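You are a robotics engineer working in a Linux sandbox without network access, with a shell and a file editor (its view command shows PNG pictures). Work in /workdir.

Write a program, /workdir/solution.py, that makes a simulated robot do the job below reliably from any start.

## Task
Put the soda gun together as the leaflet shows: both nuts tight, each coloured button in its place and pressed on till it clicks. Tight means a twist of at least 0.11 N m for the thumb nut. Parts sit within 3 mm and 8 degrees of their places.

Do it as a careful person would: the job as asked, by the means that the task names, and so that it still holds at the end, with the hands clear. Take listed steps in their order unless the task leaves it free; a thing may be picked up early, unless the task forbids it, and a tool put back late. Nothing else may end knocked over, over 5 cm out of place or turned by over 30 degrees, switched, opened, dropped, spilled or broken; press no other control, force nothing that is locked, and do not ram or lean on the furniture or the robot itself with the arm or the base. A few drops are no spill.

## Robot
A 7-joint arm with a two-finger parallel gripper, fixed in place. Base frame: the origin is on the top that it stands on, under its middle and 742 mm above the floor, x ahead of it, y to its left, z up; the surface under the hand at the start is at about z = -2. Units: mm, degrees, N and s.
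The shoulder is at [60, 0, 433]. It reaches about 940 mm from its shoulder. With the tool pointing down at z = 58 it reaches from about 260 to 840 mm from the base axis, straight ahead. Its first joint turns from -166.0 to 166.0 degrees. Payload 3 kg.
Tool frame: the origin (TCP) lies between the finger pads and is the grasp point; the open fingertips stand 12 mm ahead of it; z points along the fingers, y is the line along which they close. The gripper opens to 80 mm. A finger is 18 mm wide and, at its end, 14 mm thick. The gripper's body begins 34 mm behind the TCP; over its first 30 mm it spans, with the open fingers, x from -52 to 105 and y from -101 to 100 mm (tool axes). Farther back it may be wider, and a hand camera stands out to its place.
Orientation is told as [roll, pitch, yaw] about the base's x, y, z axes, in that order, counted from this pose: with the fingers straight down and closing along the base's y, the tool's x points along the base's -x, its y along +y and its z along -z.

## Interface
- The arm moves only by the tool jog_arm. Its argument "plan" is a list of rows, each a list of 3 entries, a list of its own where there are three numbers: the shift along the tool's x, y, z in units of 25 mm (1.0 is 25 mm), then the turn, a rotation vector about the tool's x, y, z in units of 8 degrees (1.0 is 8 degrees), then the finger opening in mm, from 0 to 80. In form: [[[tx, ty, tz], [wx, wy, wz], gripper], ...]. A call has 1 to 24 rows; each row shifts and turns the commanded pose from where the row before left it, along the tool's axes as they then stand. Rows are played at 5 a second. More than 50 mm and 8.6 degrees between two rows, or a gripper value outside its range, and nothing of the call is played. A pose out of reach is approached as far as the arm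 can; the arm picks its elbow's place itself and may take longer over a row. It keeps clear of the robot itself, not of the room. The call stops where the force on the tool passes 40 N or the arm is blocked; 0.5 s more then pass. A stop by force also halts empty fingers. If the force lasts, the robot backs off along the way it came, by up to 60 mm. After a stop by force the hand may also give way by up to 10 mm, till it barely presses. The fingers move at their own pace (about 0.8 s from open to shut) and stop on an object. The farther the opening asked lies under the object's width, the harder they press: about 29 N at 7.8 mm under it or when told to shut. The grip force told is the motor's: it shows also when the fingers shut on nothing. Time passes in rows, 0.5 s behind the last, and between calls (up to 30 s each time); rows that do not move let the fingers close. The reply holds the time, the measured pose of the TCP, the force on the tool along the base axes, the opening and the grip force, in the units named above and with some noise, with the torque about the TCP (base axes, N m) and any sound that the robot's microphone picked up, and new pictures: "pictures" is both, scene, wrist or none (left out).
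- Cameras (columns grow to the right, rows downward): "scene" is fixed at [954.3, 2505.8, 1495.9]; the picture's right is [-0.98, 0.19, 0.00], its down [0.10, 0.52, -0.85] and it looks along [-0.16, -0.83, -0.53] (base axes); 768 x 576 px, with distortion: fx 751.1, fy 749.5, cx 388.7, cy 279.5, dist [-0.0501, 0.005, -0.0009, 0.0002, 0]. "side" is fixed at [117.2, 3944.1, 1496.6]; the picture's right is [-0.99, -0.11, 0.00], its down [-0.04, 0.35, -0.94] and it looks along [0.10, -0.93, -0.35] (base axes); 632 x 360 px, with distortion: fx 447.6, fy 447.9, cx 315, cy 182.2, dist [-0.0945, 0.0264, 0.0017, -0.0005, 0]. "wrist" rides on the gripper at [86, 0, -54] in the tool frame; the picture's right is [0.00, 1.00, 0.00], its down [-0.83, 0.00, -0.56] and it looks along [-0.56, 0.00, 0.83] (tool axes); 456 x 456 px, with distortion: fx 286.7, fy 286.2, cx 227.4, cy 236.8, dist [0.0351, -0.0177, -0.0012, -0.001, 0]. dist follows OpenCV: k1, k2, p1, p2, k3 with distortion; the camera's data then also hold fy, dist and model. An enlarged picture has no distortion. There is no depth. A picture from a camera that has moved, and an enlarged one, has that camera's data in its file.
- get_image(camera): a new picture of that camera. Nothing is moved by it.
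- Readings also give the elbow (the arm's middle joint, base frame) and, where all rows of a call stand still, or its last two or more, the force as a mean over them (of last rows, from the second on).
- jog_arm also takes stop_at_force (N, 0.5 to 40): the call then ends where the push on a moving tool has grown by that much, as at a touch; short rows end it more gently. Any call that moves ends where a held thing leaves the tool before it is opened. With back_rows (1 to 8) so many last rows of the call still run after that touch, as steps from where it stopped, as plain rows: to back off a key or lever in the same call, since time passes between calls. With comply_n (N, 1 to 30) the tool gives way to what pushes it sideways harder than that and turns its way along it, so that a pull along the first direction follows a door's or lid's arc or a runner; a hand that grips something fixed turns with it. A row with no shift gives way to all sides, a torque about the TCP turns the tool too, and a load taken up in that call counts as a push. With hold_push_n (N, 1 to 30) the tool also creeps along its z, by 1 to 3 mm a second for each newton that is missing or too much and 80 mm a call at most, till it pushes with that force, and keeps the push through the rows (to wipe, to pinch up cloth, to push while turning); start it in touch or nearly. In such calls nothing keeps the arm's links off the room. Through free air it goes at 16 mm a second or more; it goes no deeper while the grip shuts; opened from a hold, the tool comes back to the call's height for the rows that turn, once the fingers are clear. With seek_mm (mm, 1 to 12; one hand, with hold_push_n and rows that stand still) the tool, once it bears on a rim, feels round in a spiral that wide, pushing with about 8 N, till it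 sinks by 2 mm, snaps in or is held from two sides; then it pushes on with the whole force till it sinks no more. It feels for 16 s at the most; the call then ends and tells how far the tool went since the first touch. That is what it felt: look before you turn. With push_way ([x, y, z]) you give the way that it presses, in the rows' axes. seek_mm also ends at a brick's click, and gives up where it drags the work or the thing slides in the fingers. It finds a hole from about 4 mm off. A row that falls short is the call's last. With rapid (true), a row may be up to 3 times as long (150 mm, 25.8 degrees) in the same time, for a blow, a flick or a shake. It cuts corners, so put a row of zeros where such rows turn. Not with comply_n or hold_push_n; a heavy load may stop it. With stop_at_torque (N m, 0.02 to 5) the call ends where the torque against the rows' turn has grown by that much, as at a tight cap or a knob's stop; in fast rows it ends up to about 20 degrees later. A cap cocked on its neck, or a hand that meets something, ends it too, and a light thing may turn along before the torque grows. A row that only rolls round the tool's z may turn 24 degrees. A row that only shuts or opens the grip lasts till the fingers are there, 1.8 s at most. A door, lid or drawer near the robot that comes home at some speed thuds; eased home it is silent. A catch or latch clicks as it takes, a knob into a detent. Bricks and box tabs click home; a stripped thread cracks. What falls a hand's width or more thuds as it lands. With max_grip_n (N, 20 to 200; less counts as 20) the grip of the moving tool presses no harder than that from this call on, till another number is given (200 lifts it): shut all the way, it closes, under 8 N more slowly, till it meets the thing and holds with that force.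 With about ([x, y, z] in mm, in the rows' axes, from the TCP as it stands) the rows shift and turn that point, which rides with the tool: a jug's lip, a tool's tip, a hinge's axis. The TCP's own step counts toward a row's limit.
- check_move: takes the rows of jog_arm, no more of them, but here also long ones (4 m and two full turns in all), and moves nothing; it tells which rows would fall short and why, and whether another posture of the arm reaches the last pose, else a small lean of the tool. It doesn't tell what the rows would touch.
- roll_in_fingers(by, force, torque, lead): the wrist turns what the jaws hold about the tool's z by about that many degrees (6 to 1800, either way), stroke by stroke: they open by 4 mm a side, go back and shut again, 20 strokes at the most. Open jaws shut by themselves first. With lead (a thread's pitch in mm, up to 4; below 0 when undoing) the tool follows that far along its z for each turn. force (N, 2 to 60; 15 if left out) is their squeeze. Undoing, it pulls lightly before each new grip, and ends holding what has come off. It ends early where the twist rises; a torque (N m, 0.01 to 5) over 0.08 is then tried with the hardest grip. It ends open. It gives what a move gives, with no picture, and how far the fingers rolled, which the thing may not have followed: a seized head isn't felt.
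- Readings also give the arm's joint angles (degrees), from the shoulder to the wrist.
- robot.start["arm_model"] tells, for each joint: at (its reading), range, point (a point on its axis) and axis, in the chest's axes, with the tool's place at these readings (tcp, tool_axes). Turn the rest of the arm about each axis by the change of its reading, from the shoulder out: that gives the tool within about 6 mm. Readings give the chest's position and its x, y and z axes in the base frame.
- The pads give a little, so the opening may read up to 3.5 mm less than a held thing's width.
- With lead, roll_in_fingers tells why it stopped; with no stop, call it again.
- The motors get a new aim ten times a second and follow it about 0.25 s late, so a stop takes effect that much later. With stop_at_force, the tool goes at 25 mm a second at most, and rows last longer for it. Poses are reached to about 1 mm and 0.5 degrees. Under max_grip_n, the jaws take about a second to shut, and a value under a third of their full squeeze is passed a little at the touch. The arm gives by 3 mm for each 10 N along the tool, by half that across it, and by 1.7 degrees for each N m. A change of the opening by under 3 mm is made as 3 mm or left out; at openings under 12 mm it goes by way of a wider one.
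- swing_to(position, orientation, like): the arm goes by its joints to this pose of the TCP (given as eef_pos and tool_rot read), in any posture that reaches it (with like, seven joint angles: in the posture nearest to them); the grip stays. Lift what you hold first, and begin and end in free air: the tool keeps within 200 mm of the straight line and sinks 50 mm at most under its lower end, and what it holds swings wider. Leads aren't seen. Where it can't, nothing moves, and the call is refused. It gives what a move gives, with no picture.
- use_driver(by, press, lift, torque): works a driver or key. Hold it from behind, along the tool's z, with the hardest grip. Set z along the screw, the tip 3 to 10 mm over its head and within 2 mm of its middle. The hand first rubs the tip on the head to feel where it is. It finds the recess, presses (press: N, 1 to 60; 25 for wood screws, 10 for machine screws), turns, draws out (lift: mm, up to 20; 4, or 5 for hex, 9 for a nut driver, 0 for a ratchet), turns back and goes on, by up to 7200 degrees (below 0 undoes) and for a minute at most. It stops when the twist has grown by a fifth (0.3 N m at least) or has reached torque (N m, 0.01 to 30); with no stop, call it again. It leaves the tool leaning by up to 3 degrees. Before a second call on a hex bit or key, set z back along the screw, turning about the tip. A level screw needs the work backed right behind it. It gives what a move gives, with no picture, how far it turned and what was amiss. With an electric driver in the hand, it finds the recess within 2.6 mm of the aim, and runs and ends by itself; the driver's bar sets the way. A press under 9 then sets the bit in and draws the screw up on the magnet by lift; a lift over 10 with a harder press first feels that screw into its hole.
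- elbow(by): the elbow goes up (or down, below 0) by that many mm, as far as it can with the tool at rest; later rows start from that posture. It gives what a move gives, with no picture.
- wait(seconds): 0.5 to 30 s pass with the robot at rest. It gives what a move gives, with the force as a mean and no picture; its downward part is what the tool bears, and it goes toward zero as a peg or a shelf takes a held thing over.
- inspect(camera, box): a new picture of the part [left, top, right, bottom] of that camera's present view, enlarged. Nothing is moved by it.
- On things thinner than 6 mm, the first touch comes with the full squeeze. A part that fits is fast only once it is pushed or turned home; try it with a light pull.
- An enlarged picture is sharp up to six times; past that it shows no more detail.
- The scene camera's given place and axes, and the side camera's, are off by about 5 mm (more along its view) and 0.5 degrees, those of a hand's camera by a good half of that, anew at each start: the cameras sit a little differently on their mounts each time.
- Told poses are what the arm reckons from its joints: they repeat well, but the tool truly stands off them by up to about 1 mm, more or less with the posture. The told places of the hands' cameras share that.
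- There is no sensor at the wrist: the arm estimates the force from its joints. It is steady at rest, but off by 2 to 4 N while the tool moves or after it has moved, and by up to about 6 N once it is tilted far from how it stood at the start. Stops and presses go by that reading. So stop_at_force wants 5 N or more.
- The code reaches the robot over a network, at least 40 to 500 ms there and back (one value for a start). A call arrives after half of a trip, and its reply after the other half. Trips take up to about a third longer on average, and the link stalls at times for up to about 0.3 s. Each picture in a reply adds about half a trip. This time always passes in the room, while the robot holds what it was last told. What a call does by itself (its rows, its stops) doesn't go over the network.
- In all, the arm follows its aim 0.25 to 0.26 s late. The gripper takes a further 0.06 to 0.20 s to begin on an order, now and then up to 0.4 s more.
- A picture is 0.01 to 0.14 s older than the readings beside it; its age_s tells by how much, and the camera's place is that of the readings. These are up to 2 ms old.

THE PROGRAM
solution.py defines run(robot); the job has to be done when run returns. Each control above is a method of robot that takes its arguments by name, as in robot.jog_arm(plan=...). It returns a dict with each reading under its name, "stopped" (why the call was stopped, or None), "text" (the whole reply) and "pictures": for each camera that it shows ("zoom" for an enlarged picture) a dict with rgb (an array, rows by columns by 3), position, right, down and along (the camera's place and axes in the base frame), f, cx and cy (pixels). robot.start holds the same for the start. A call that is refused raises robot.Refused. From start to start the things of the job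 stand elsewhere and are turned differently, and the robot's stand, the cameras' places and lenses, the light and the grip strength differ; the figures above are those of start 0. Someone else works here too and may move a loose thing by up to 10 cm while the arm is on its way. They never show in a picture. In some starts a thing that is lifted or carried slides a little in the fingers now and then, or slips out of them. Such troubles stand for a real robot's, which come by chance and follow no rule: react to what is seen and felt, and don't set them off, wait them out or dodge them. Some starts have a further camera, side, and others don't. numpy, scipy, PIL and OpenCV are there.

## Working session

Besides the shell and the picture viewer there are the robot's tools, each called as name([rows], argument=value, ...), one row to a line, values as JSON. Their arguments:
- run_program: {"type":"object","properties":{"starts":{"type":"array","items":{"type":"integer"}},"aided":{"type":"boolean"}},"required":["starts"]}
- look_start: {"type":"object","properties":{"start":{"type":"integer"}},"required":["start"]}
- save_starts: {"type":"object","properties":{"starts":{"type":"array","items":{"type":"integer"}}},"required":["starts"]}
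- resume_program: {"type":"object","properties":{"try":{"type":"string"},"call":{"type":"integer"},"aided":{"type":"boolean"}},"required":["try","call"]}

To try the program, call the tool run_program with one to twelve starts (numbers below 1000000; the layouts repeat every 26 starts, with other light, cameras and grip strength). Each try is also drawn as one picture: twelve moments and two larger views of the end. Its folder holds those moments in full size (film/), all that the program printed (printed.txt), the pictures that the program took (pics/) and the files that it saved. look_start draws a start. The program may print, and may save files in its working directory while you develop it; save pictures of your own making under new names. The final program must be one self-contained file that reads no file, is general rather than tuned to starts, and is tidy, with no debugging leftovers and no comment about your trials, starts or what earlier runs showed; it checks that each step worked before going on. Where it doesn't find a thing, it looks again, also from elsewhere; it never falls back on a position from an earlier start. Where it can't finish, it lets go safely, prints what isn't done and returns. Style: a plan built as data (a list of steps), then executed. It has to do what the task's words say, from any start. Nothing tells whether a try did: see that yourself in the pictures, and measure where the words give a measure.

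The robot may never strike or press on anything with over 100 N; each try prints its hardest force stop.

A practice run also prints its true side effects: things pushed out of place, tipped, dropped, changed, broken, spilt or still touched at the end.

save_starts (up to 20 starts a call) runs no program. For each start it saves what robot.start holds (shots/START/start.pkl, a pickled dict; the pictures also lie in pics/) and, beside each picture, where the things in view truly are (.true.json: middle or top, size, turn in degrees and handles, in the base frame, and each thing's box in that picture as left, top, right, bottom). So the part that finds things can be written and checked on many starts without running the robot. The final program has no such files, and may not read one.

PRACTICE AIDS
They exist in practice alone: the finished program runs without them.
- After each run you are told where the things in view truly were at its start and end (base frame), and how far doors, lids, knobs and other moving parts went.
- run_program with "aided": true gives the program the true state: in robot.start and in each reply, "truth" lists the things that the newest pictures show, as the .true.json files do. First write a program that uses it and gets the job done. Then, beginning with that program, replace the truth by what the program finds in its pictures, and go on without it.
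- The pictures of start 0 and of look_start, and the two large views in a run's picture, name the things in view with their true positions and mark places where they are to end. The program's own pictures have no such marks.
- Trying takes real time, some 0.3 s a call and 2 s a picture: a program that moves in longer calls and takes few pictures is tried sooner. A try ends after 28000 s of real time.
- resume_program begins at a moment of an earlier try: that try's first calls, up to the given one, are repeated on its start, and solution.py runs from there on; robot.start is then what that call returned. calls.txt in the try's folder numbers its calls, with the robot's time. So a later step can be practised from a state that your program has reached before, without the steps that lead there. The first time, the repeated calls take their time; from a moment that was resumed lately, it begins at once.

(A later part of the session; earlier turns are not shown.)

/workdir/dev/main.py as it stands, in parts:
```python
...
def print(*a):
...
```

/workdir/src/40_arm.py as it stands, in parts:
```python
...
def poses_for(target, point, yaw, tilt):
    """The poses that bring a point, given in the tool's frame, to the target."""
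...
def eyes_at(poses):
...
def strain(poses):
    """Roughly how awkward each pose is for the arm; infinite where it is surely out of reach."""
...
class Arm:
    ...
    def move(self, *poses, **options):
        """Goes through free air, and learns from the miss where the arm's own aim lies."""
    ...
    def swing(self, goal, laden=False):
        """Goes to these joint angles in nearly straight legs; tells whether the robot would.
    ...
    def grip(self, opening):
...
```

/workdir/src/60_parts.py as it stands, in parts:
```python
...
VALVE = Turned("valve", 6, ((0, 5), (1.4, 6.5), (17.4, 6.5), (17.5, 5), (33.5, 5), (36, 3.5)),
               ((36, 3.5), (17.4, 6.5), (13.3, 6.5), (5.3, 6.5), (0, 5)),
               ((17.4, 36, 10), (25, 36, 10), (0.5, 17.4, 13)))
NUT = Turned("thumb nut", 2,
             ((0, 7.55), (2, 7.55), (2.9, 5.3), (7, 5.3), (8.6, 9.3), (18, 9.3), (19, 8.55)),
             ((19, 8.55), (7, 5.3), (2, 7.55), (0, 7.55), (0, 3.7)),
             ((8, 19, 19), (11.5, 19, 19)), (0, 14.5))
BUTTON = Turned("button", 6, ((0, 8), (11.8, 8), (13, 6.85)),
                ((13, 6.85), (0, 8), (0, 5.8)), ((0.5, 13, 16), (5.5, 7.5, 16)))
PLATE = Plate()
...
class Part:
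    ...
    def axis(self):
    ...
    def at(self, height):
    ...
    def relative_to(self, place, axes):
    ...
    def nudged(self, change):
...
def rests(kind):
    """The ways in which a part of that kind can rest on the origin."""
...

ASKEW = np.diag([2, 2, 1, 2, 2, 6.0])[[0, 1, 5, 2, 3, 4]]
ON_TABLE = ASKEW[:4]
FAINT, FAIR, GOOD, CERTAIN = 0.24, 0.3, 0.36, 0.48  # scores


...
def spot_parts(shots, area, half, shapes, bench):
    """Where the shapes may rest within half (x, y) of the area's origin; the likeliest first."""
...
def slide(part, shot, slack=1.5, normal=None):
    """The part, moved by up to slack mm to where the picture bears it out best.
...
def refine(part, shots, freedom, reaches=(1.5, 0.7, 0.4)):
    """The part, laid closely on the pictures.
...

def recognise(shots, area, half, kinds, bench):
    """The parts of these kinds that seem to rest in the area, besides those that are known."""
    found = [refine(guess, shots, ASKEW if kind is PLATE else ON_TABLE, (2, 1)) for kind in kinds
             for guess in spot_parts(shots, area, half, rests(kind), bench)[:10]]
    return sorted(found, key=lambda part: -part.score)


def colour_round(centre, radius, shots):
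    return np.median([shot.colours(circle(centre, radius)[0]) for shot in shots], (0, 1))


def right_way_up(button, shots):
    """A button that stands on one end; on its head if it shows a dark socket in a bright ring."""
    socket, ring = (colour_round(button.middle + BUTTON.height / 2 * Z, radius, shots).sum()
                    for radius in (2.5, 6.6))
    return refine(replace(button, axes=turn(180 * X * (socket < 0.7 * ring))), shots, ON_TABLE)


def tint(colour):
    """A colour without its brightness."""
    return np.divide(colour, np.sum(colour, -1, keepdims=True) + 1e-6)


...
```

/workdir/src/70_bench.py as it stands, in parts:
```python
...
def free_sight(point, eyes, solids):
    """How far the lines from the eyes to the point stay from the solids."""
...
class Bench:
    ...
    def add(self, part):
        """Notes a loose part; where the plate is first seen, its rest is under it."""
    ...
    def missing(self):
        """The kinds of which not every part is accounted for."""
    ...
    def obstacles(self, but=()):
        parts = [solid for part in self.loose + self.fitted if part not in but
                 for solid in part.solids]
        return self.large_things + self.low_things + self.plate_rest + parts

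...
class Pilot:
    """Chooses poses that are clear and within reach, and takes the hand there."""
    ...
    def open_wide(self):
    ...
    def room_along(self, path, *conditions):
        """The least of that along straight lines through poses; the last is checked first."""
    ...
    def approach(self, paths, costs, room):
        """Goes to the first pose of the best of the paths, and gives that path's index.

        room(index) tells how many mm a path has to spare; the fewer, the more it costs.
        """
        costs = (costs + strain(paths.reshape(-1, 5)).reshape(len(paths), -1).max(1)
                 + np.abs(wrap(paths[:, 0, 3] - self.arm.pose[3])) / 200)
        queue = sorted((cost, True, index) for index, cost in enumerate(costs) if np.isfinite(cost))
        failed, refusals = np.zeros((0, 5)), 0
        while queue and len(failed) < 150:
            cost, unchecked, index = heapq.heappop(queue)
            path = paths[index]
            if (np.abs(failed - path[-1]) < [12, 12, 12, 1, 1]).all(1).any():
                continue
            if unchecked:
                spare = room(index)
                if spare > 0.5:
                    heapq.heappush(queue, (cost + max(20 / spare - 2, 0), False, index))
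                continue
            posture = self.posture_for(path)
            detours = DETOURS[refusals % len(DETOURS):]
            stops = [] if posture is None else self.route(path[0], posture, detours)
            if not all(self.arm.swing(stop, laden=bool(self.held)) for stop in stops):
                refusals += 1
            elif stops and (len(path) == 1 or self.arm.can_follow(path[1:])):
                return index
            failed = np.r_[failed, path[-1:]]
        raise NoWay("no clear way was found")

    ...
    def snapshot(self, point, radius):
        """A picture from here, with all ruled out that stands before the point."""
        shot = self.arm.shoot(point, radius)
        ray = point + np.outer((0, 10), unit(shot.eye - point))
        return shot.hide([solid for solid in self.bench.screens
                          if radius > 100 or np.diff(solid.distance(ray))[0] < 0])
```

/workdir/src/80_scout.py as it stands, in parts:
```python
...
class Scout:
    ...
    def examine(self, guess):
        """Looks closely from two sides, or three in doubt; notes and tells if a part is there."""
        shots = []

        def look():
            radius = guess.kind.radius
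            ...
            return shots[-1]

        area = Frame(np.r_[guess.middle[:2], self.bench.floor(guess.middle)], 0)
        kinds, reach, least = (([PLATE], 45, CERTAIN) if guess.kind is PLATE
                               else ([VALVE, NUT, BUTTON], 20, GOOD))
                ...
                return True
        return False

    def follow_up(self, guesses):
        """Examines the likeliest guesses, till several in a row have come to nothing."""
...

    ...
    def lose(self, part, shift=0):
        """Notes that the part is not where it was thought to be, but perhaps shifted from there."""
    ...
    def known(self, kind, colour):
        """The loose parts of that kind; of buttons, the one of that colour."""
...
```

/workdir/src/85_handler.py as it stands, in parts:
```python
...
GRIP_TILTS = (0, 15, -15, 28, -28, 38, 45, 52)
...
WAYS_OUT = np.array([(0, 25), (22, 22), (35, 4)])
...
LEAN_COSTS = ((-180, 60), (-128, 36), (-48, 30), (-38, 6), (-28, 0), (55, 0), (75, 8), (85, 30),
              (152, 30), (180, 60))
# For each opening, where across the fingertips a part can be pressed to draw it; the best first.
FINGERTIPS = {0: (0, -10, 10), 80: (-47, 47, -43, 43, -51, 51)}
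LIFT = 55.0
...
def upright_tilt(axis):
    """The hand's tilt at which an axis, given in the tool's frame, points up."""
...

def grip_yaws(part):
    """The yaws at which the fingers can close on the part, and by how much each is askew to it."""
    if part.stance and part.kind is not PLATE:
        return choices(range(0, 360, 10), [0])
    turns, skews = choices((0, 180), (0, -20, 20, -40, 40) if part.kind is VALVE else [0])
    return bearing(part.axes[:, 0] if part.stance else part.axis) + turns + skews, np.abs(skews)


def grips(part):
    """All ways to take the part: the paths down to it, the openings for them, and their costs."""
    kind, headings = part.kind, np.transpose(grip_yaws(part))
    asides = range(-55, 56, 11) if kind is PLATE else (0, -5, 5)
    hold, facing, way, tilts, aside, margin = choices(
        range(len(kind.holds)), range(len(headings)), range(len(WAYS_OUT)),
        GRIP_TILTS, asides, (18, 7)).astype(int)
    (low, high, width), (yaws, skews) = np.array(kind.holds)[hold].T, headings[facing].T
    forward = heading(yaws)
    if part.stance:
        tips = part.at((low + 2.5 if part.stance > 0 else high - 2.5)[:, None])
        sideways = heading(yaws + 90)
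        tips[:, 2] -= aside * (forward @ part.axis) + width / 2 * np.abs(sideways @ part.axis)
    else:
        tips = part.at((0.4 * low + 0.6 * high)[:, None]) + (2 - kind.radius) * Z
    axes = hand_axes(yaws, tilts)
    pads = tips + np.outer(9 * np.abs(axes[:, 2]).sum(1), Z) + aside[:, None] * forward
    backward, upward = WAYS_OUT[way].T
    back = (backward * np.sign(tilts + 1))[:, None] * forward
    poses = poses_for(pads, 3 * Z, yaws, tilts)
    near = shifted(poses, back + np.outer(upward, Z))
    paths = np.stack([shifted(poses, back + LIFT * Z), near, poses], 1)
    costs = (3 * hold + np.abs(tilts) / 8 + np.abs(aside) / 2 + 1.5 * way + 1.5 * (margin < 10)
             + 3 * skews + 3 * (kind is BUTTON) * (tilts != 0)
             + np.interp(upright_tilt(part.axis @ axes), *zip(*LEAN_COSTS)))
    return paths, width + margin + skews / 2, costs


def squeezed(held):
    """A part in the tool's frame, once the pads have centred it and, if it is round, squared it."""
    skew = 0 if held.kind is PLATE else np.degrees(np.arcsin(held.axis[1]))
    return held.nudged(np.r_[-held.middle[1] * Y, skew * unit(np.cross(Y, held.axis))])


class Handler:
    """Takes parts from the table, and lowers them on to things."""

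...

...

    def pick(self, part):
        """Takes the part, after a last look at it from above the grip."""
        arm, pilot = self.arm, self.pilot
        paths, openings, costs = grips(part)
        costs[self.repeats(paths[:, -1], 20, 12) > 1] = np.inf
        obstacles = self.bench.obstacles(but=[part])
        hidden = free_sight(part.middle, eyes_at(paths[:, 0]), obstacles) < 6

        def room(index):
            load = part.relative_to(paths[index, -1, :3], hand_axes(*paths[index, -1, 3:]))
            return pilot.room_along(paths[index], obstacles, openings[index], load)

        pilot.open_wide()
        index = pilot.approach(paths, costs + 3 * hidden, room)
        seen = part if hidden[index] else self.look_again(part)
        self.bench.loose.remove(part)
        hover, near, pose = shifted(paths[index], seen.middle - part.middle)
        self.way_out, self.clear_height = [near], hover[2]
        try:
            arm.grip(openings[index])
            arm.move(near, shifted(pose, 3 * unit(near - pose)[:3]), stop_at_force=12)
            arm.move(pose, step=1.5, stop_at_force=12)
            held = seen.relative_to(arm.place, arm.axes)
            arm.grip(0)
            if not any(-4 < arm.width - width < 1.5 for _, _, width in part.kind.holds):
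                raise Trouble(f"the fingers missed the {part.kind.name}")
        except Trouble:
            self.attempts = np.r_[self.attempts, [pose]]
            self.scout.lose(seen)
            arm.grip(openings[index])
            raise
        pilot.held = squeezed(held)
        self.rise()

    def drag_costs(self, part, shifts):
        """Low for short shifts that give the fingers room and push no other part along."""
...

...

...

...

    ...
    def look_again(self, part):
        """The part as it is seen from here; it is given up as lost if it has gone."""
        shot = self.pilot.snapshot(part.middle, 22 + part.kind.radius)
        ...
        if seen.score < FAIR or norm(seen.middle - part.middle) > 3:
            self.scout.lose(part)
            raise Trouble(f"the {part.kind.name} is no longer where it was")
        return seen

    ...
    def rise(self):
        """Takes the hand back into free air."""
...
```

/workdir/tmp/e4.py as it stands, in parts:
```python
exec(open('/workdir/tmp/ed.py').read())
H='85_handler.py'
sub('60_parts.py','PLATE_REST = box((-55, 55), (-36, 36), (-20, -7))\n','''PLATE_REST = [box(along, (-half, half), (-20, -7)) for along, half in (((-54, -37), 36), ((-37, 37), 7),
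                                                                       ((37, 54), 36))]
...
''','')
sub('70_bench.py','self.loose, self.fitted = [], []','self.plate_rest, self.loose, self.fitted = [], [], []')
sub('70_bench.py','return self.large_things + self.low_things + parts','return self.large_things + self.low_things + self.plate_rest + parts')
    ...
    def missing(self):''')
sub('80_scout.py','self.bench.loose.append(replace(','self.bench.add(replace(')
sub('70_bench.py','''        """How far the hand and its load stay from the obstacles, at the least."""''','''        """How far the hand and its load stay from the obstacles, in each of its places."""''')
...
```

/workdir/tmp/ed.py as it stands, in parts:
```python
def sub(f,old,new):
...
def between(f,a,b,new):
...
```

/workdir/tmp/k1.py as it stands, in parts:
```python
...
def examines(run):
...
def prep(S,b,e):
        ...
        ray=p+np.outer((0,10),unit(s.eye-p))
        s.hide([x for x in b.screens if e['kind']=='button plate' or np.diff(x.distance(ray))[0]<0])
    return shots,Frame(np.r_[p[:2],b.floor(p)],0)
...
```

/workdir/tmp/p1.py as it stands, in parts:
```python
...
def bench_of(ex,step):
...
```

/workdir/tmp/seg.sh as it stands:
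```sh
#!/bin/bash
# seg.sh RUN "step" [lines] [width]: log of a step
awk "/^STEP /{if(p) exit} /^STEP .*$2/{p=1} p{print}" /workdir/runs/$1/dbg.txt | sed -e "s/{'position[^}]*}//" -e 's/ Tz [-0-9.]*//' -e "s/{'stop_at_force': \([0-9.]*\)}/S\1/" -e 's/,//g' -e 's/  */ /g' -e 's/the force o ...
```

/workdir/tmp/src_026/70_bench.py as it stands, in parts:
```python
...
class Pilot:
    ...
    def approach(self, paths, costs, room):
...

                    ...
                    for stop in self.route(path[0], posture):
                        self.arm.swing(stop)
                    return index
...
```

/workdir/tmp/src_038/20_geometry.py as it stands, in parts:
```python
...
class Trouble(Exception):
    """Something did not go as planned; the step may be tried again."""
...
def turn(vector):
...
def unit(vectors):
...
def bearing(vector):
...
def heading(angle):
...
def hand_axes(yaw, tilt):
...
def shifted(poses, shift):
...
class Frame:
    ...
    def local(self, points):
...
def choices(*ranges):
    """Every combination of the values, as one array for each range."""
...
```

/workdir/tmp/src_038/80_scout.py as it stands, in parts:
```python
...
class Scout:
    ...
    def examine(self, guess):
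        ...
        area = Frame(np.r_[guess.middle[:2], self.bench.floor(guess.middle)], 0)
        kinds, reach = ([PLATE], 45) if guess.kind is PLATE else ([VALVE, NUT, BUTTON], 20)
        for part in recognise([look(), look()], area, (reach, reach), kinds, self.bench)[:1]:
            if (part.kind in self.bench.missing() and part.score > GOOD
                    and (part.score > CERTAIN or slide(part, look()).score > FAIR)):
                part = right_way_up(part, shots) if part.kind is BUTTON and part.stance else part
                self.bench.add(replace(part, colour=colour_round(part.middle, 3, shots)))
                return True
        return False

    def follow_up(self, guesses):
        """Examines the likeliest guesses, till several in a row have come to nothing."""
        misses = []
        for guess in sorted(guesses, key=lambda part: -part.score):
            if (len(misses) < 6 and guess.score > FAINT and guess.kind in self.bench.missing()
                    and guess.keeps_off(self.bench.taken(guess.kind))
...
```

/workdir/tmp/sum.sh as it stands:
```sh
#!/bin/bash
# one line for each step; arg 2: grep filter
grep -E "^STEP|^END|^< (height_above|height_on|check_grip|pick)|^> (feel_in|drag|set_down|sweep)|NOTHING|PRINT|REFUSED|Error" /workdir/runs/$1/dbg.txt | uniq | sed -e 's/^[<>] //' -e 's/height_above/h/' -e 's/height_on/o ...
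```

View /workdir/tmp/a.png

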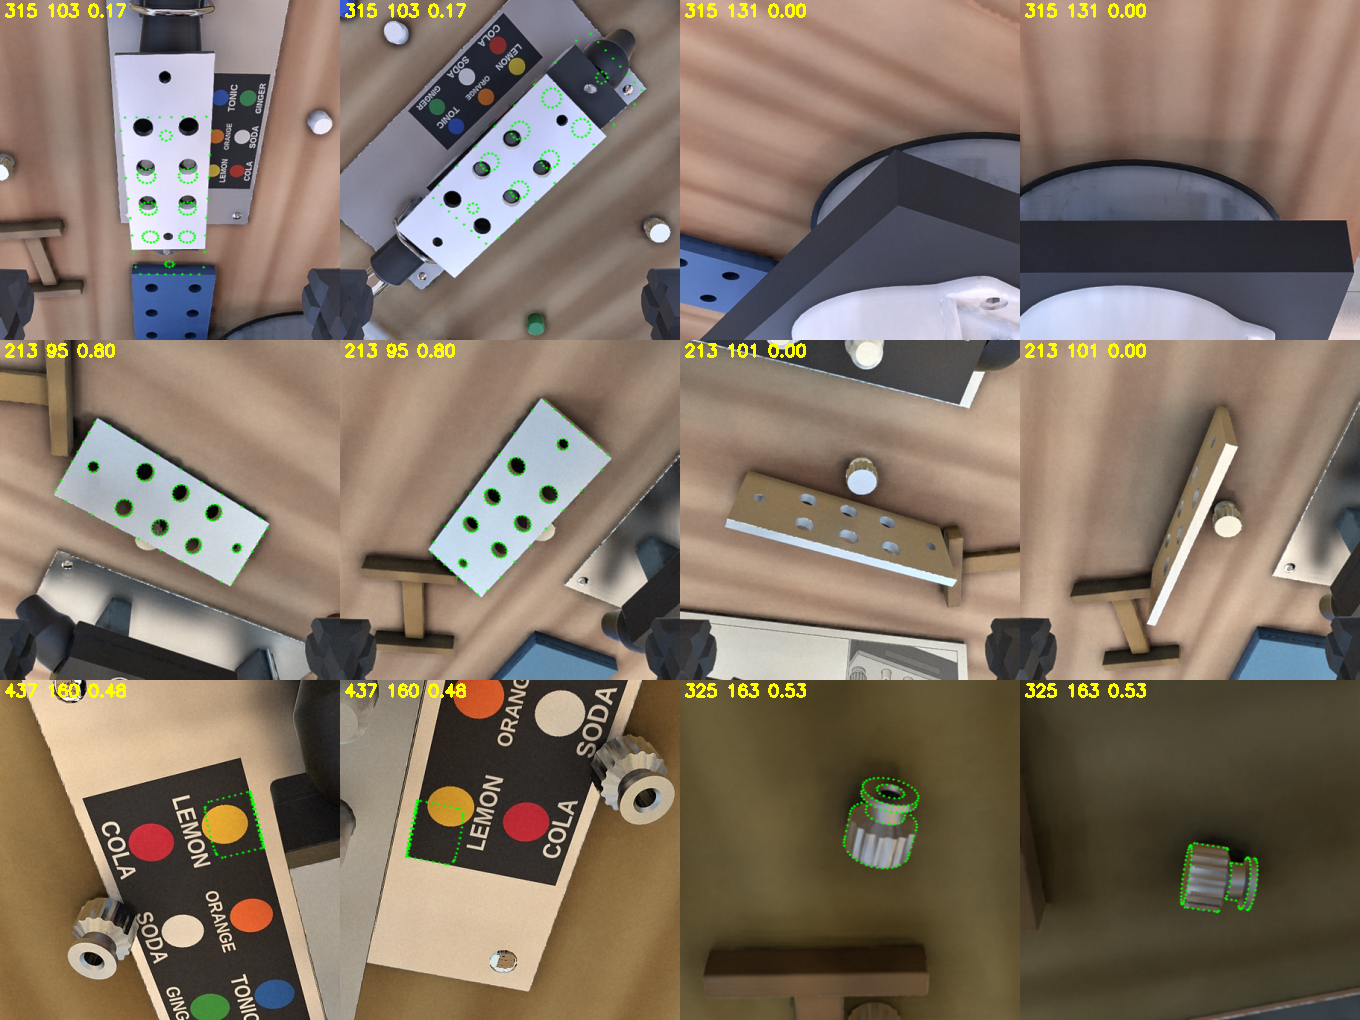

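```bash
cd /workdir && tmp/seg.sh 041_start434 "put on thumb nut 2" 400 150 | grep -E "^. examine|PRINT|look_again|check_grip|pick held" | head -50;  tmp/seg.sh 041_start431 "button plate" 400 150 | grep -E "^< examine|PRINT|pic .* examine|jog[12][0-9]" | head -30
```

```text
> look_again thumb nut+1 [-32.5 149.5 -60.5] s0.63
 #1011 pic 203 look_again
< look_again thumb nut+1 [-32.5 149.4 -60.5] s0.63
< pick held [ 0.3 0. 13.7] lean -0
PRINT put on thumb nut 2: the held thing left the tool; the commanded pose is now the measured one
> examine thumb nut+1 [-40.6 46.1 -57. ] s1.00
< examine thumb nut+1 [-39.4 51.8 -57.2] s0.47 [107. 129. 150.]
> look_again thumb nut+1 [-39.4 51.8 -57.2] s0.47
 #1048 pic 210 look_again
PRINT put on thumb nut 2: the thumb nut is no longer where it was
> examine thumb nut+1 [-39.4 51.8 -57. ] s1.00
< examine thumb nut+1 [-39.4 51.9 -57.5] s0.50 [111. 138. 162.]
> look_again thumb nut+1 [-39.4 51.9 -57.5] s0.50
 #1071 pic 216 look_again
PRINT put on thumb nut 2: the thumb nut is no longer where it was
> examine thumb nut+1 [-39.4 51.9 -57. ] s1.00
< examine thumb nut+1 [-39.5 51.8 -57.3] s0.50 [110. 136. 158.]
> look_again thumb nut+1 [-39.5 51.8 -57.3] s0.50
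 #1094 pic 222 look_again
PRINT put on thumb nut 2: the thumb nut is no longer where it was
> examine thumb nut+1 [-39.5 51.8 -57. ] s1.00
< examine thumb nut+1 [-39.3 51.8 -57.5] s0.50 [117. 146. 164.]
> look_again thumb nut+1 [-39.3 51.8 -57.5] s0.50
 #1117 pic 228 look_again
PRINT put on thumb nut 2: the thumb nut is no longer where it was
> examine thumb nut+1 [-39.3 51.8 -57. ] s1.00
< examine thumb nut+1 [-39.1 52. -57.5] s0.50 [112. 132. 155.]
> look_again thumb nut+1 [-39.1 52. -57.5] s0.50
 #1140 pic 234 look_again
< look_again thumb nut+1 [-39.6 51.2 -57.5] s0.31
< pick held [-6.7 0. 15.5] lean 28
> check_grip
 #1181 pic 235 check_grip
< check_grip held [-6.7 0.3 15.3] lean 28
PRINT put on thumb nut 2: the thumb nut did not go on
PRINT put on the button plate: injected drop
 #670 pic 145 examine
 #673 pic 146 examine
< examine NOTHING
 #682 pic 149 examine
 #685 pic 150 examine
< examine button plate+1 [ 18.6 -70. -65.2] s0.72 [143. 153. 175.]
 #690 959.6 jog24 g0 S5 [587.7 179.0 10.5] [0.0 -0.3 134.9] F [-3.7 0.0 0.8] w 0.0 27.5 q [18 50 0 115 0 14 -116] stopped in row 18: FORCE; the comman
 #691 965.0 jog24 g0 S20 [592.5 110.1 7.7] [0.0 -0.3 134.8] F [-1.3 -0.6 0.6] w 0.0 26.8 q [10 50 0 117 -2 12 -121]
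PRINT put on the button plate: the button plate had to be drawn clear first
 #706 pic 154 examine
 #709 pic 155 examine
< examine button plate+1 [ 17.4 -71.5 -65.4] s0.65 [124. 128. 144.]
 #714 1006.0 jog24 g0 S5 [587.7 177.2 10.5] [0.0 -0.1 134.8] F [-2.1 0.0 3.3] w 0.0 29.7 q [18 50 0 115 0 14 -116] stopped in row 20: FORCE; the comma
 #715 1011.3 jog24 g0 S20 [592.8 107.7 7.9] [0.0 -0.1 135.3] F [-1.5 -1.0 1.0] w 0.0 29.3 q [10 49 0 118 -1 12 -122]
PRINT put on the button plate: the button plate had to be drawn clear first
 #730 pic 159 examine
 #733 pic 160 examine
< examine button plate+1 [ 16.9 -73.1 -65.5] s0.68 [127. 131. 148.]
 #738 1054.0 jog24 g0 S5 [588.2 175.2 10.3] [-0.1 -0.1 134.8] F [-2.1 -1.5 1.7] w 0.0 29.0 q [18 50 0 115 0 13 -116] stopped in row 19: FORCE; the com
 #739 1057.7 jog14 g0 S20 [571.2 140.4 8.7] [0.0 0.0 134.9] F [-2.4 0.4 4.2] w 0.0 29.4 q [14 48 0 120 -1 10 -118] stopped in row 14: FORCE; the comma
PRINT put on the button plate: stopped in row 14: FORCE; the commanded pose now lies on the row's line as far along as the tool got
 #753 pic 164 examine
 #756 pic 165 examine
< examine button plate+1 [-14.8 -84.8 -67. ] s0.75 [124. 126. 141.]
 #761 1095.1 jog24 g0 S5 [573.9 145.2 9.1] [0.1 0.0 135.2] F [-1.7 -0.7 0.9] w 0.0 29.6 q [16 49 0 120 1 10 -120] stopped in row 17: FORCE; the comman
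 #762 1098.5 jog14 g0 S20 [610.0 128.0 8.6] [0.0 0.0 135.2] F [-5.7 0.9 9.2] w 0.0 29.5 q [13 51 0 113 0 14 -122]
PRINT put on the button plate: the button plate had to be drawn clear first
 #776 pic 169 examine
 #779 pic 170 examine
```

```bash
cd /workdir && python3 tmp/v2.py 4 320 "041_start434@207,208,210,234,235" "041_start431@150,165,170"; tmp/seg.sh 041_start434 "put on thumb nut 2" 600 150 | grep -A28 "< check_grip held \[-6.7"; tmp/sum.sh 041_start434 "nut 2" 1500 | cut -c500-
```

```text
< check_grip held [-6.7 0.3 15.3] lean 28
 #1182 2004.5 jog5 g0 [448.6 125.6 113.4] [-0.2 27.8 26.6] F [0.1 0.5 -1.0] w 17.2 33.6 q [19 28 0 132 -4 46 -3]
 #1183 2005.6 jog2 g0 [448.7 125.7 111.5] [-0.2 27.8 26.6] F [-0.8 0.2 -1.2] w 17.2 34.1 q [19 28 0 132 -4 46 -3]
 #1184 2007.7 jog10 g0 S7.0 [449.1 125.9 106.2] [0.1 27.7 26.5] F [-1.3 0.3 -0.1] w 17.2 33.8 q [19 29 0 132 -4 46 -3] stopped in row 7: FORCE; the co
> height_above 
< height_above 7.8
> feel_in
 #1185 2012.7 jog3 g0 {'hold_push_n': 8 'seek_mm': 4 'push_way': [-0.5 -0.0 0.9]} [449.0 125.8 106.1] [0.1 26.9 26.5] F [-0.6 0.9 -0.4] w 17.2 34.2 q 
> height_above 
< height_above 7.7
PRINT put on thumb nut 2: the thumb nut did not go on
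> recover
 #1186 2013.9 jog2 g0 [449.0 125.8 106.1] [0.1 26.9 26.5] F [-0.9 0.9 -0.5] w 17.2 33.4 q [19 29 0 132 -4 44 -3]
 #1187 2015.4 jog5 g0 [449.3 125.9 136.3] [0.1 26.8 26.5] F [-0.4 -0.2 -1.5] w 0.0 26.3 q [18 24 0 134 -4 48 -3] stopped in row 4: the held thing left
> recover
 #1188 2016.7 jog2 g0 [449.2 125.8 136.0] [0.1 26.9 26.5] F [-0.4 -0.1 -1.6] w 0.0 26.7 q [18 24 0 134 -4 48 -3]
 #1189 2018.1 jog3 g0 [449.0 125.6 153.7] [0.1 26.9 26.5] F [-0.7 -0.8 -1.7] w 0.0 25.9 q [18 21 0 134 -4 50 -3]
> height_on 
 #1191 pic 236 height_on
 #1192 2021.6 jog2 g80 [449.0 125.7 153.5] [0.1 26.9 26.5] F [-0.7 -0.8 -1.9] w 79.9 0.1 q [18 21 0 134 -4 50 -3]
 #1193 2025.3 swing_to [454.2 118.5 178.2] [0.1 0.1 135.1] F [-0.6 -0.6 -0.1] w 79.9 0.0 q [12 9 3 153 -2 16 -116]
 #1195 pic 237 height_on
< height_on 4.2 s0.47
t go on;on 4.2 s0.47;
```

View /workdir/tmp/a.png

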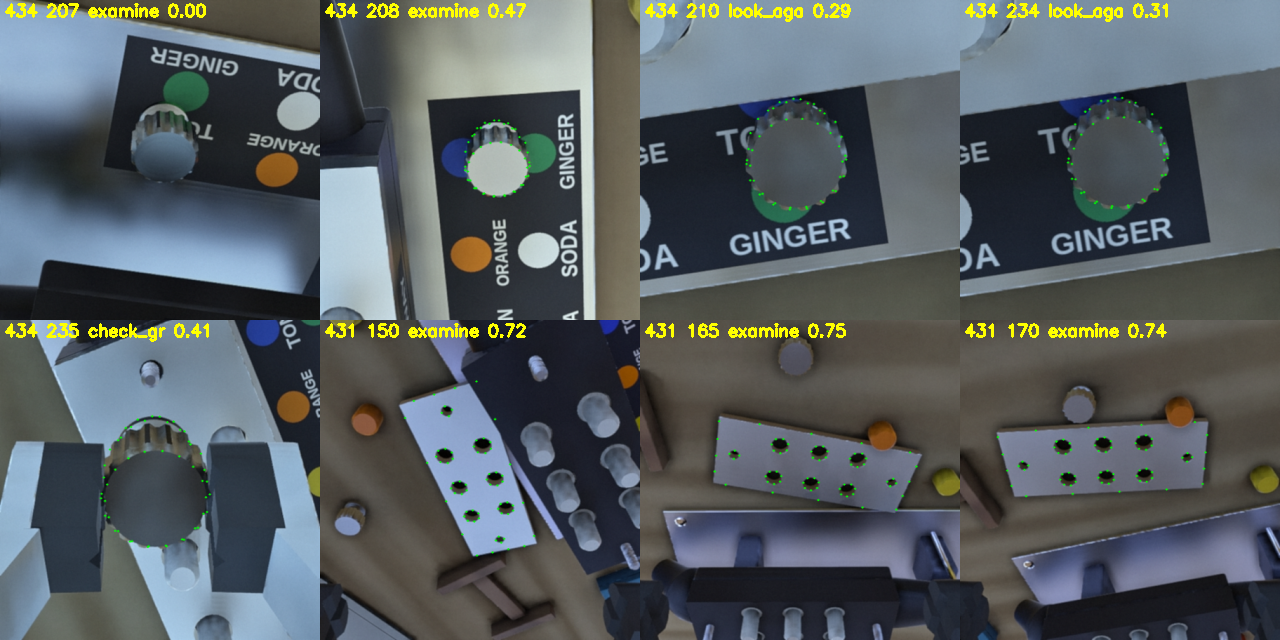

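```bash
cd /workdir && cp -r src tmp/src_041 && cat tmp/ed.py && cat dev/main.py | head -70
```

```text
def sub(f,old,new):
    f='/workdir/'+(f if '/' in f else 'src/'+f); s=open(f).read(); assert s.count(old)==1,(f,s.count(old),old[:60]); open(f,'w').write(s.replace(old,new))
def between(f,a,b,new):
    f='/workdir/'+(f if '/' in f else 'src/'+f); s=open(f).read(); assert s.count(a)==1,(f,s.count(a),a); i=s.index(a); j=s.index(b,i) if b else len(s); open(f,'w').write(s[:i]+new+s[j:])
import traceback
STATE={}; SNAP={}
def print(*a):
    builtins.print(*a); dbg('PRINT',*a)
def P(p):
    g=STATE['f'].bench.gun
    return '%s%+d %s s%.2f'%(p.kind.name,p.stance,g.local(p.middle).round(1),p.score)
def pack(p): return dict(p.__dict__,kind=p.kind.name)
def unpack(d): return Part(**dict(d,kind={k.name:k for k in KINDS}[d['kind']]))
def trace(cls,name,after=None):
    f=getattr(cls,name)
    def g(self,*a,**k):
        old=TAG[0]; TAG[0]=name
        dbg('>',name,*[P(x) if isinstance(x,Part) else '' for x in a])
        try: r=f(self,*a,**k)
        finally: TAG[0]=old
        if after: dbg('<',name,after(self,r))
        return r
    setattr(cls,name,g)
def H(s,r=None):
    h=s.pilot.held
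    return 'held %s lean %.0f'%(h.middle.round(1),upright_tilt(h.axis)) if h else ''
trace(Scout,'sweep',lambda s,r:' | '.join(P(p) for p in sorted(r,key=lambda p:-p.score)[:24] if p.score>0.2))
trace(Scout,'map_furniture'); trace(Scout,'examine',lambda s,r:P(s.bench.loose[-1])+' %s'%s.bench.loose[-1].colour.round() if r else 'NOTHING')
trace(Handler,'pick',H); trace(Handler,'look_again',lambda s,r:P(r)); trace(Handler,'check_grip',H); trace(Handler,'feel_in'); trace(Handler,'set_down'); trace(Handler,'recover')
trace(Handler,'height_above',lambda s,r:'%.1f'%r); trace(Fitter,'height_on',lambda s,r:'%.1f s%.2f'%(r,STATE['best'].score))
if hasattr(Handler,'drag'): trace(Handler,'drag')
_refine=refine
def refine(part,shots,*a):
    r=_refine(part,shots,*a)
    if TAG[0]=='examine' and r.score>0.3:
        dbg('  refine',len(shots),P(r),'d',r.middle-part.middle)
    if TAG[0] in('look_again','examine') and LOG: LOG[-1].setdefault('parts',[]).append((pack(part),pack(r)))
    return r
_cg=Handler.check_grip
def cg(s):
    p=s.pilot.held.moved(s.arm.place,s.arm.axes)
    try: _cg(s)
    finally: LOG[-1]['parts']=[(pack(p),pack(s.pilot.held.moved(s.arm.place,s.arm.axes)))]
Handler.check_grip=cg
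_likeliest=likeliest
def likeliest(parts):
    r=STATE['best']=_likeliest(parts)
    if TAG[0]=='height_on': LOG[-1].setdefault('parts',[]).append((pack(r),pack(r)))
    return r
_carry=carry_out
def carry_out(step,f,sb):
    STATE['f']=f; n=f.arm.robot.n
    if f.bench:
        b=f.bench
        SNAP[n]=dict(step=step.name,mount=f.arm.mount,gun=(b.gun.origin,b.gun.yaw),fur=[s.__dict__ for s in b.furniture],low=[s.__dict__ for s in b.low_things],rest=[s.__dict__ for s in b.plate_rest],loose=[pack(p) for p in b.loose],fitted=[pack(p) for p in b.fitted])
    if RESUME and not STATE.get('on'):
        if step.name!=RESUME['step']: return True
        STATE['on']=1; R=RESUME; f.arm.mount=R['mount']; b=f.bench=Bench(Frame(*R['gun'])); b.furniture=[Solid(**s) for s in R['fur']]; b.low_things=[Solid(**s) for s in R['low']]
        b.plate_rest=[Solid(**s) for s in R.get('rest',[])]
        b.loose=[unpack(p) for p in R['loose']]; b.fitted=[unpack(p) for p in R['fitted']]
        f.pilot=Pilot(f.arm,b); f.scout=Scout(f.pilot); f.handler=Handler(f.pilot,f.scout)
    if STOP and STOP in step.name: return False
    dbg('STEP',step.name,'call',n,'real %.0f'%(time.time()-T0)); TAG[0]=step.name
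    return _carry(step,f,sb)
_run=run
def run(robot):
    try: _run(Spy(robot))
    except Exception as e:
        dbg(traceback.format_exc()); print('CRASH',repr(e))
    f=STATE['f']; dbg('END real %.0f'%(time.time()-T0))
    save(snap=SNAP,**(dict(mount=f.arm.mount,gun=(f.bench.gun.origin,f.bench.gun.yaw)) if f.bench else {}))
```

```bash
cd /workdir && diff tmp/src_038/40_arm.py src/40_arm.py; diff tmp/src_038/70_bench.py src/70_bench.py; cat > tmp/e5.py <<'E'
exec(open('/workdir/tmp/ed.py').read())
import shutil
shutil.copy('/workdir/tmp/src_038/40_arm.py','/workdir/src/40_arm.py')
sub('70_bench.py','self.arm.swing(stop, laden=bool(self.held))','self.arm.swing(stop)')
sub('70_bench.py','return self.large_things + self.low_things + self.plate_rest + parts','return self.large_things + self.unmapped + self.low_things + self.plate_rest + parts')
sub('70_bench.py','if radius > 100 or','if radius > 120 or')

sub('60_parts.py','''ASKEW = np.diag([2, 2, 1, 2, 2, 6.0])[[0, 1, 5, 2, 3, 4]]
ON_TABLE = ASKEW[:4]
FAINT, FAIR, GOOD, CERTAIN = 0.24, 0.3, 0.36, 0.48  # scores
''','''ASKEW = np.diag([2, 2, 1, 6, 6, 6.0])[[0, 1, 5, 2, 3, 4]]
ON_TABLE = ASKEW[:4]
FAINT, FAIR = 0.24, 0.3  # scores
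GOOD = {VALVE: 0.36, NUT: 0.36, BUTTON: 0.41, PLATE: 0.46}
''')
sub('60_parts.py','''    found = [refine(guess, shots, ASKEW if kind is PLATE else ON_TABLE, (2, 1)) for kind in kinds
''','''    found = [refine(guess, shots, ASKEW if guess.stance or kind is VALVE else ON_TABLE, (2, 1))
             for kind in kinds
''')
between('80_scout.py','''        kinds, reach, least = (([PLATE]''','''    def follow_up''','''        kinds, reach = ([PLATE], 45) if guess.kind is PLATE else ([VALVE, NUT, BUTTON], 20)
        found = recognise([look(), look()], area, (reach, reach), kinds, self.bench)
        for index, part in enumerate(found):
            margin = part.score - GOOD[part.kind]
            if (part.kind in self.bench.missing() and margin > 0
                    and all(norm(part.middle - rival.middle) > rival.kind.reach
                            for rival in found[:index])
                    and (margin > 0.12 or slide(part, look()).score > GOOD[part.kind] - 0.06)):
                part = right_way_up(part, shots) if part.kind is BUTTON and part.stance else part
                self.bench.add(replace(part, colour=colour_round(part.middle, 3, shots)))
                return True
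        return False

''')
E
grep -n "CERTAIN\|GOOD\|FAIR" src/*.py
```

```text
179,181c179,184
<     def swing(self, goal):
<         """Goes to these joint angles in nearly straight legs; tells whether the robot would."""
<         for longest in (50, 12):
---
>     def swing(self, goal, laden=False):
>         """Goes to these joint angles in nearly straight legs; tells whether the robot would.
> 
>         A laden hand takes short legs, in which it gets too little speed to fling its load.
>         """
>         for longest in (3, 12, 50) if laden else (50, 12):
56,57c56,57
<     def obstacles(self, but=None):
<         parts = [solid for part in self.loose + self.fitted if part is not but
---
>     def obstacles(self, but=()):
>         parts = [solid for part in self.loose + self.fitted if part not in but
169c169
<             if not all(map(self.arm.swing, stops)):
---
>             if not all(self.arm.swing(stop, laden=bool(self.held)) for stop in stops):
src/60_parts.py:169:FAINT, FAIR, GOOD, CERTAIN = 0.24, 0.3, 0.36, 0.48  # scores
src/80_scout.py:105:        kinds, reach, least = (([PLATE], 45, CERTAIN) if guess.kind is PLATE
src/80_scout.py:106:                               else ([VALVE, NUT, BUTTON], 20, GOOD))
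src/80_scout.py:109:                    and (part.score > CERTAIN or slide(part, look()).score > FAIR)):
src/85_handler.py:170:        if seen.score < FAIR or norm(seen.middle - part.middle) > 3:
src/90_fitter.py:23:    score: float = FAIR
```

```bash
cd /workdir && cat > tmp/e5.py <<'E'
exec(open('/workdir/tmp/ed.py').read())
import shutil
shutil.copy('/workdir/tmp/src_038/40_arm.py','/workdir/src/40_arm.py')
sub('70_bench.py','all(self.arm.swing(stop, laden=bool(self.held)) for stop in stops)','all(map(self.arm.swing, stops))')
sub('70_bench.py','return self.large_things + self.low_things + self.plate_rest + parts','return self.large_things + self.unmapped + self.low_things + self.plate_rest + parts')
sub('70_bench.py','if radius > 100 or','if radius > 120 or')

sub('60_parts.py','''ASKEW = np.diag([2, 2, 1, 2, 2, 6.0])[[0, 1, 5, 2, 3, 4]]
ON_TABLE = ASKEW[:4]
FAINT, FAIR, GOOD, CERTAIN = 0.24, 0.3, 0.36, 0.48  # scores
''','''ASKEW = np.diag([2, 2, 1, 6, 6, 6.0])[[0, 1, 5, 2, 3, 4]]
ON_TABLE = ASKEW[:4]
FAINT, FAIR = 0.24, 0.3  # scores
GOOD = {VALVE: 0.36, NUT: 0.36, BUTTON: 0.41, PLATE: 0.46}
''')
between('60_parts.py','def recognise(','def colour_round','''def settle(guess, shots):
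    """The guess, laid on the pictures; as propped on something where that fits clearly better."""
    level = refine(guess, shots, ON_TABLE, (2, 1))
    if guess.kind in (NUT, BUTTON) and not guess.stance:
        return level
    askew = refine(guess, shots, ASKEW, (2, 1.4, 1))
    return askew if askew.score > level.score + 0.06 else level


def recognise(shots, area, half, kinds, bench):
    """The parts of these kinds that seem to rest in the area, besides those that are known."""
    found = [settle(guess, shots) for kind in kinds
             for guess in spot_parts(shots, area, half, rests(kind), bench)[:10]]
    return sorted(found, key=lambda part: -part.score)


''')
between('60_parts.py','    socket, ring = (','def tint','''    top = button.middle + button.stance * BUTTON.height / 2 * button.axis
    socket, ring = (colour_round(top, radius, shots).sum() for radius in (2.5, 6.6))
    flip = turn(180 * X * ((socket < 0.7 * ring) != (button.stance < 0)))
    return refine(replace(button, axes=button.axes @ flip), shots, ON_TABLE)


''')
between('80_scout.py','''        kinds, reach, least = (([PLATE]''','''    def follow_up''','''        kinds, reach = ([PLATE], 45) if guess.kind is PLATE else ([VALVE, NUT, BUTTON], 20)
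        found = recognise([look(), look()], area, (reach, reach), kinds, self.bench)
        for rank, part in enumerate(found):
            good, reach = GOOD[part.kind], part.kind.radius + 12
            if (part.kind in self.bench.missing() and part.score > good
                    and all(norm(part.middle - rival.middle) > reach for rival in found[:rank])
                    and (part.score > good + 0.12 or slide(part, look()).score > good - 0.06)):
                part = right_way_up(part, shots) if part.kind is BUTTON and part.stance else part
                self.bench.add(replace(part, colour=colour_round(part.middle, 3, shots)))
                return True
        return False

''')

sub('85_handler.py','''# For each opening, where''','''# What it costs to close the fingers that far askew to a part on its side; at 90 they take its ends.
SKEW_COSTS = {0: 0, 20: 60, -20: 60, 90: 100, 40: 130, -40: 130, 70: 160, -70: 160}
# For each opening, where''')
between('85_handler.py','def grip_yaws(','class Handler','''def grip_yaws(part):
    """The yaws at which the fingers can close on the part, and by how much each is askew to it."""
    if part.stance and part.kind is not PLATE:
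        return choices(range(0, 360, 10), [0])
    turns, skews = choices((0, 180), [0] if part.stance else SKEW_COSTS)
    return bearing(part.axes[:, 0] if part.stance else part.axis) + turns + skews, skews


def grips(part):
    """All ways to take the part: the paths down to it, the openings for them, and their costs."""
    kind, headings = part.kind, np.transpose(grip_yaws(part))
    asides = range(-55, 56, 11) if kind is PLATE else (0, -5, 5)
    hold, facing, way, tilts, aside, margin, shallow = choices(
        range(len(kind.holds)), range(len(headings)), range(len(WAYS_OUT)),
        GRIP_TILTS, asides, (18, 7), [0] if part.stance else [0, 1]).astype(int)
    (low, high, width), (yaws, skews) = np.array(kind.holds)[hold].T, headings[facing].T
    forward = heading(yaws)
    if part.stance:
        tips = part.at((low + 2.5 if part.stance > 0 else high - 2.5)[:, None])
        sideways = heading(yaws + 90)
        tips[:, 2] -= aside * (forward @ part.axis) + width / 2 * np.abs(sideways @ part.axis)
    else:
        heights = np.where(np.abs(skews) > 45, kind.height / 2, 0.4 * low + 0.6 * high)
        tips = part.at(heights[:, None]) - np.outer(np.where(shallow, 2, kind.radius - 2), Z)
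    axes = hand_axes(yaws, tilts)
    pads = tips + np.outer(9 * np.abs(axes[:, 2]).sum(1), Z) + aside[:, None] * forward
    backward, upward = WAYS_OUT[way].T
    back = (backward * np.sign(tilts + 1))[:, None] * forward
    poses = poses_for(pads, 3 * Z, yaws, tilts)
    near = shifted(poses, back + np.outer(upward, Z))
    paths = np.stack([shifted(poses, back + LIFT * Z), near, poses], 1)
    costs = (3 * hold + np.abs(tilts) / 8 + np.abs(aside) / 2 + 1.5 * way + 1.5 * (margin < 10)
             + 40 * shallow + 3 * (kind is BUTTON) * (tilts != 0)
             + [SKEW_COSTS[skew] for skew in skews]
             + np.interp(upright_tilt(part.axis @ axes), *zip(*LEAN_COSTS)) * (np.abs(skews) < 45))
    return paths, np.abs(heading(skews) * np.c_[width, np.full((len(width), 2), kind.height)]).sum(1) + margin, costs


def squeezed(held):
    """A part in the tool's frame, once the pads have centred it and, if they can, squared it."""
    skew = np.degrees(np.arcsin(held.axis[1].clip(-1, 1)))
    skew *= abs(skew) < {VALVE: 55, PLATE: 0}.get(held.kind, 10)
    return held.nudged(np.r_[-held.middle[1] * Y, skew * unit(np.cross(Y, held.axis))])


''')
sub('85_handler.py','''    return paths, np.abs(heading(skews) * np.c_[width, np.full((len(width), 2), kind.height)]).sum(1) + margin, costs
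''','''    across, along, _ = np.abs(heading(skews)).T
    return paths, across * width + along * kind.height + margin, costs
''')
between('85_handler.py','    def pick(self','    def drag_costs','''    def pick(self, part):
        """Takes the part, after a last look from above the grip unless it was just found anew."""
        arm, pilot = self.arm, self.pilot
        paths, openings, costs = grips(part)
        repeats = self.repeats(paths[:, -1], 20, 12)
        obstacles = self.bench.obstacles(but=[part])
        hidden = free_sight(part.middle, eyes_at(paths[:, 0]), obstacles) < 6

        def room(index):
            load = part.relative_to(paths[index, -1, :3], hand_axes(*paths[index, -1, 3:]))
            return pilot.room_along(paths[index], obstacles, openings[index], load)

        pilot.open_wide()
        index = pilot.approach(paths, np.where(repeats > 1, np.inf, costs + 3 * hidden), room)
        self.bench.loose.remove(part)
        try:
            seen = part if hidden[index] or repeats[index] else self.look_again(part)
            hover, near, pose = shifted(paths[index], seen.middle - part.middle)
            self.way_out, self.clear_height = [near], hover[2]
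            arm.grip(openings[index])
            arm.move(near, shifted(pose, 3 * unit(near - pose)[:3]), stop_at_force=12)
            arm.move(pose, step=1.5, stop_at_force=12)
            held = seen.relative_to(arm.place, arm.axes)
            arm.grip(0)
            if not 0.6 * part.kind.holds[0][2] < arm.width < openings[index] - 3:
                raise Trouble(f"the fingers missed the {part.kind.name}")
        except Trouble:
            self.attempts = np.r_[self.attempts, paths[index, -1:]]
            self.scout.lose(part)
            arm.grip(openings[index])
            raise
        pilot.held = squeezed(held)
        self.rise()

''')
sub('85_handler.py','''        """The part as it is seen from here; it is given up as lost if it has gone."""''','''        """The part as it is seen from here."""''')
sub('85_handler.py','''            self.scout.lose(part)
            raise Trouble(f"the {part.kind.name} is no longer''','''            raise Trouble(f"the {part.kind.name} is no longer''')
E
python3 tmp/e5.py && awk 'length>100' src/*.py; python3 tmp/k2.py 041_start315@103 041_start213@95 041_start437@160,164,194,48,54,40
```

```text
041_start315 [103, 104] [-16.8  -0.5  10. ] [('button plate', array([-26.1,  -3.4,  10.5]), 0.16, array([-0.01,  0.28,  0.96])), ('button plate', array([-15.9,  -3. ,  10.9]), 0.15, array([-0.01,  0.28,  0.96]))]
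041_start213 [95, 96] [  48.  -123.4  -56.3] [('button plate', array([  47.7, -123.5,  -56.1]), 0.78, array([-0.05, -0.41,  0.91])), ('button plate', array([  47.7, -123.5,  -56. ]), 0.74, array([-0.05, -0.45,  0.89]))]
041_start437 [40, 41] [ -23.5 -142.1  -64.2] [('button', array([ -23.6, -142. ,  -63.1]), 0.75, array([0., 0., 1.])), ('button', array([ -23.6, -142. ,  -63.1]), 0.75, array([0., 0., 1.]))]
041_start437 [48, 49] [-104.4  200.3  -61.4] [('thumb nut', array([-104.6,  200.2,  -60.5]), 0.62, array([0., 0., 1.])), ('thumb nut', array([-104.6,  200.2,  -60.5]), 0.62, array([0., 0., 1.]))]
041_start437 [54, 55] [-21.8 149.9 -52.4] [('valve', array([-21.9, 149.8, -51.8]), 0.56, array([0., 0., 1.])), ('valve', array([-21.9, 149.8, -51.8]), 0.55, array([0., 0., 1.]))]
041_start437 [160, 161] [ 38.2  58.1 -57. ] [('button', array([ 39.3,  38.5, -58.6]), 0.48, array([-0.,  1.,  0.])), ('button', array([ 14.5,  38.5, -58.2]), 0.47, array([0., 1., 0.]))]
041_start437 [164, 165] [ 10.7  88.8 -59.9] [('thumb nut', array([ 10.3,  86.7, -58. ]), 0.5, array([ 0.  , -0.25, -0.97])), ('thumb nut', array([ 10.1,  87. , -59.1]), 0.28, array([0., 0., 1.]))]
041_start437 [194, 195] [ 11.   89.3 -60.1] [('thumb nut', array([ 10.4,  86.6, -58.2]), 0.53, array([ 0.  , -0.26, -0.97])), ('thumb nut', array([ 10.5,  86.6, -58.2]), 0.52, array([ 0.01, -0.26, -0.97]))]
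```

```bash
cd /workdir && sed -i "s/if e\['kind'\]=='button plate' or np.diff/if np.diff/" tmp/k1.py && cat > tmp/e6.py <<'E'
exec(open('/workdir/tmp/ed.py').read())
sub('85_handler.py','''    across, along, _ =''','''    if kind is PLATE and abs(part.axes[2, 1]) > 0.3:
        costs += np.inf  # so steep that the fingers would flip it
    across, along, _ =''')
E
python3 tmp/e6.py; python3 tmp/k2.py 041_start315@103; cat > tmp/k3.py <<'E'
import sys
exec(open('/workdir/tmp/k1.py').read())
def best_grip(b,part):
    pilot=Pilot(None,b); paths,openings,costs=grips(part); obs=b.obstacles(but=[part])
    costs=costs+strain(paths.reshape(-1,5)).reshape(len(paths),-1).max(1)
    for i in np.argsort(costs):
        if not np.isfinite(costs[i]): break
        load=part.relative_to(paths[i,-1,:3],hand_axes(*paths[i,-1,3:]))
        r=pilot.room_along(paths[i],obs,openings[i],load)
        if r>0.5: return 'cost %.0f room %.1f open %.0f tilt %.0f axis %s'%(costs[i],r,openings[i],paths[i,-1,4],load.axis.round(2))
for run,ids in (('041_start433',(185,190,192,194)),('041_start325',(153,158,163,168,178)),('041_start436',(149,)),('041_start342',None)):
    S,ex,gun=load(run)
    for e in examines(run):
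        if (e['ids'][0] not in ids) if ids else ('blue' not in e['step'] or e['res']=='NOTHING'): continue
        b=bench_of(ex,e['step']); at=np.array(re.search(r'\[(.*?)\]',e['res']).group(1).split(),float)
        b.loose=[p for p in b.loose if norm(gun.local(p.middle)-at)>40]
        shots,area=prep(S,b,e); p=recognise(shots[:2],area,(20,20),(NUT,BUTTON),b)[0]
        t=time.time(); print(run,gun.local(p.middle).round(),(p.axis@turn(gun.yaw*Z)).round(2),best_grip(b,p),'%.0fs'%(time.time()-t),flush=True)
E
python3 tmp/k3.py
```

```text
041_start315 [103, 104] [-16.8  -0.5  10. ] [('button plate', array([-26.3,  -1.3,  18.6]), 0.71, array([-0.03,  0.01,  1.  ])), ('button plate', array([-26.3,  -1.3,  18.6]), 0.71, array([-0.03,  0.  ,  1.  ]))]
041_start433 [-174.  -85.  -62.] [0.99 0.12 0.  ] None 20s
041_start433 [-176.  -86.  -62.] [1.  0.1 0. ] None 19s
041_start433 [-179.  -78.  -62.] [ 1.   -0.05  0.  ] None 19s
041_start433 [-180.  -85.  -62.] [ 1.   -0.03  0.  ] cost 151 room 1.4 open 28 tilt 52 axis [-0.47  0.64 -0.6 ] 8s
041_start325 [  88. -131.  -60.] [ 0. -0. -1.] None 19s
041_start325 [  -0. -109.  -61.] [ 0.88 -0.4   0.25] cost 53 room 0.8 open 37 tilt 52 axis [-0.4   0.   -0.92] 2s
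041_start325 [   2. -109.  -61.] [ 0.9  -0.43  0.  ] cost 56 room 0.5 open 37 tilt 52 axis [-0.62  0.   -0.79] 2s
041_start325 [   2. -109.  -61.] [ 0.9  -0.43  0.  ] cost 67 room 9.8 open 42 tilt -28 axis [ 0.83 -0.34 -0.44] 2s
041_start325 [   2. -108.  -61.] [ 0.96 -0.29  0.  ] cost 67 room 1.1 open 42 tilt -28 axis [ 0.83 -0.34 -0.44] 2s
041_start436 [20. -3. 13.] [-0.24  0.97  0.  ] None 25s
041_start342 [  8. -83. -62.] [-1.    0.04  0.  ] cost 107 room 9.6 open 31 tilt 28 axis [ 0. -1. -0.] 5s
041_start342 [  8. -90. -62.] [-1.    0.05  0.  ] cost 107 room 11.4 open 31 tilt 28 axis [-0. -1. -0.] 5s
041_start342 [ 12. -95. -62.] [-1.    0.04  0.  ] cost 107 room 12.9 open 31 tilt 28 axis [ 0. -1. -0.] 5s
041_start342 [  12. -102.  -62.] [ 1.   -0.04  0.  ] cost 107 room 10.3 open 31 tilt 28 axis [ 0.  1. -0.] 5s
041_start342 [   7. -115.  -62.] [-0.74 -0.68  0.  ] cost 11 room 9.6 open 34 tilt -28 axis [ 0.88  0.   -0.47] 0s
041_start342 [-41. 240. -63.] [0. 0. 1.] cost 0 room 20.8 open 34 tilt 0 axis [ 0.  0. -1.] 0s
```

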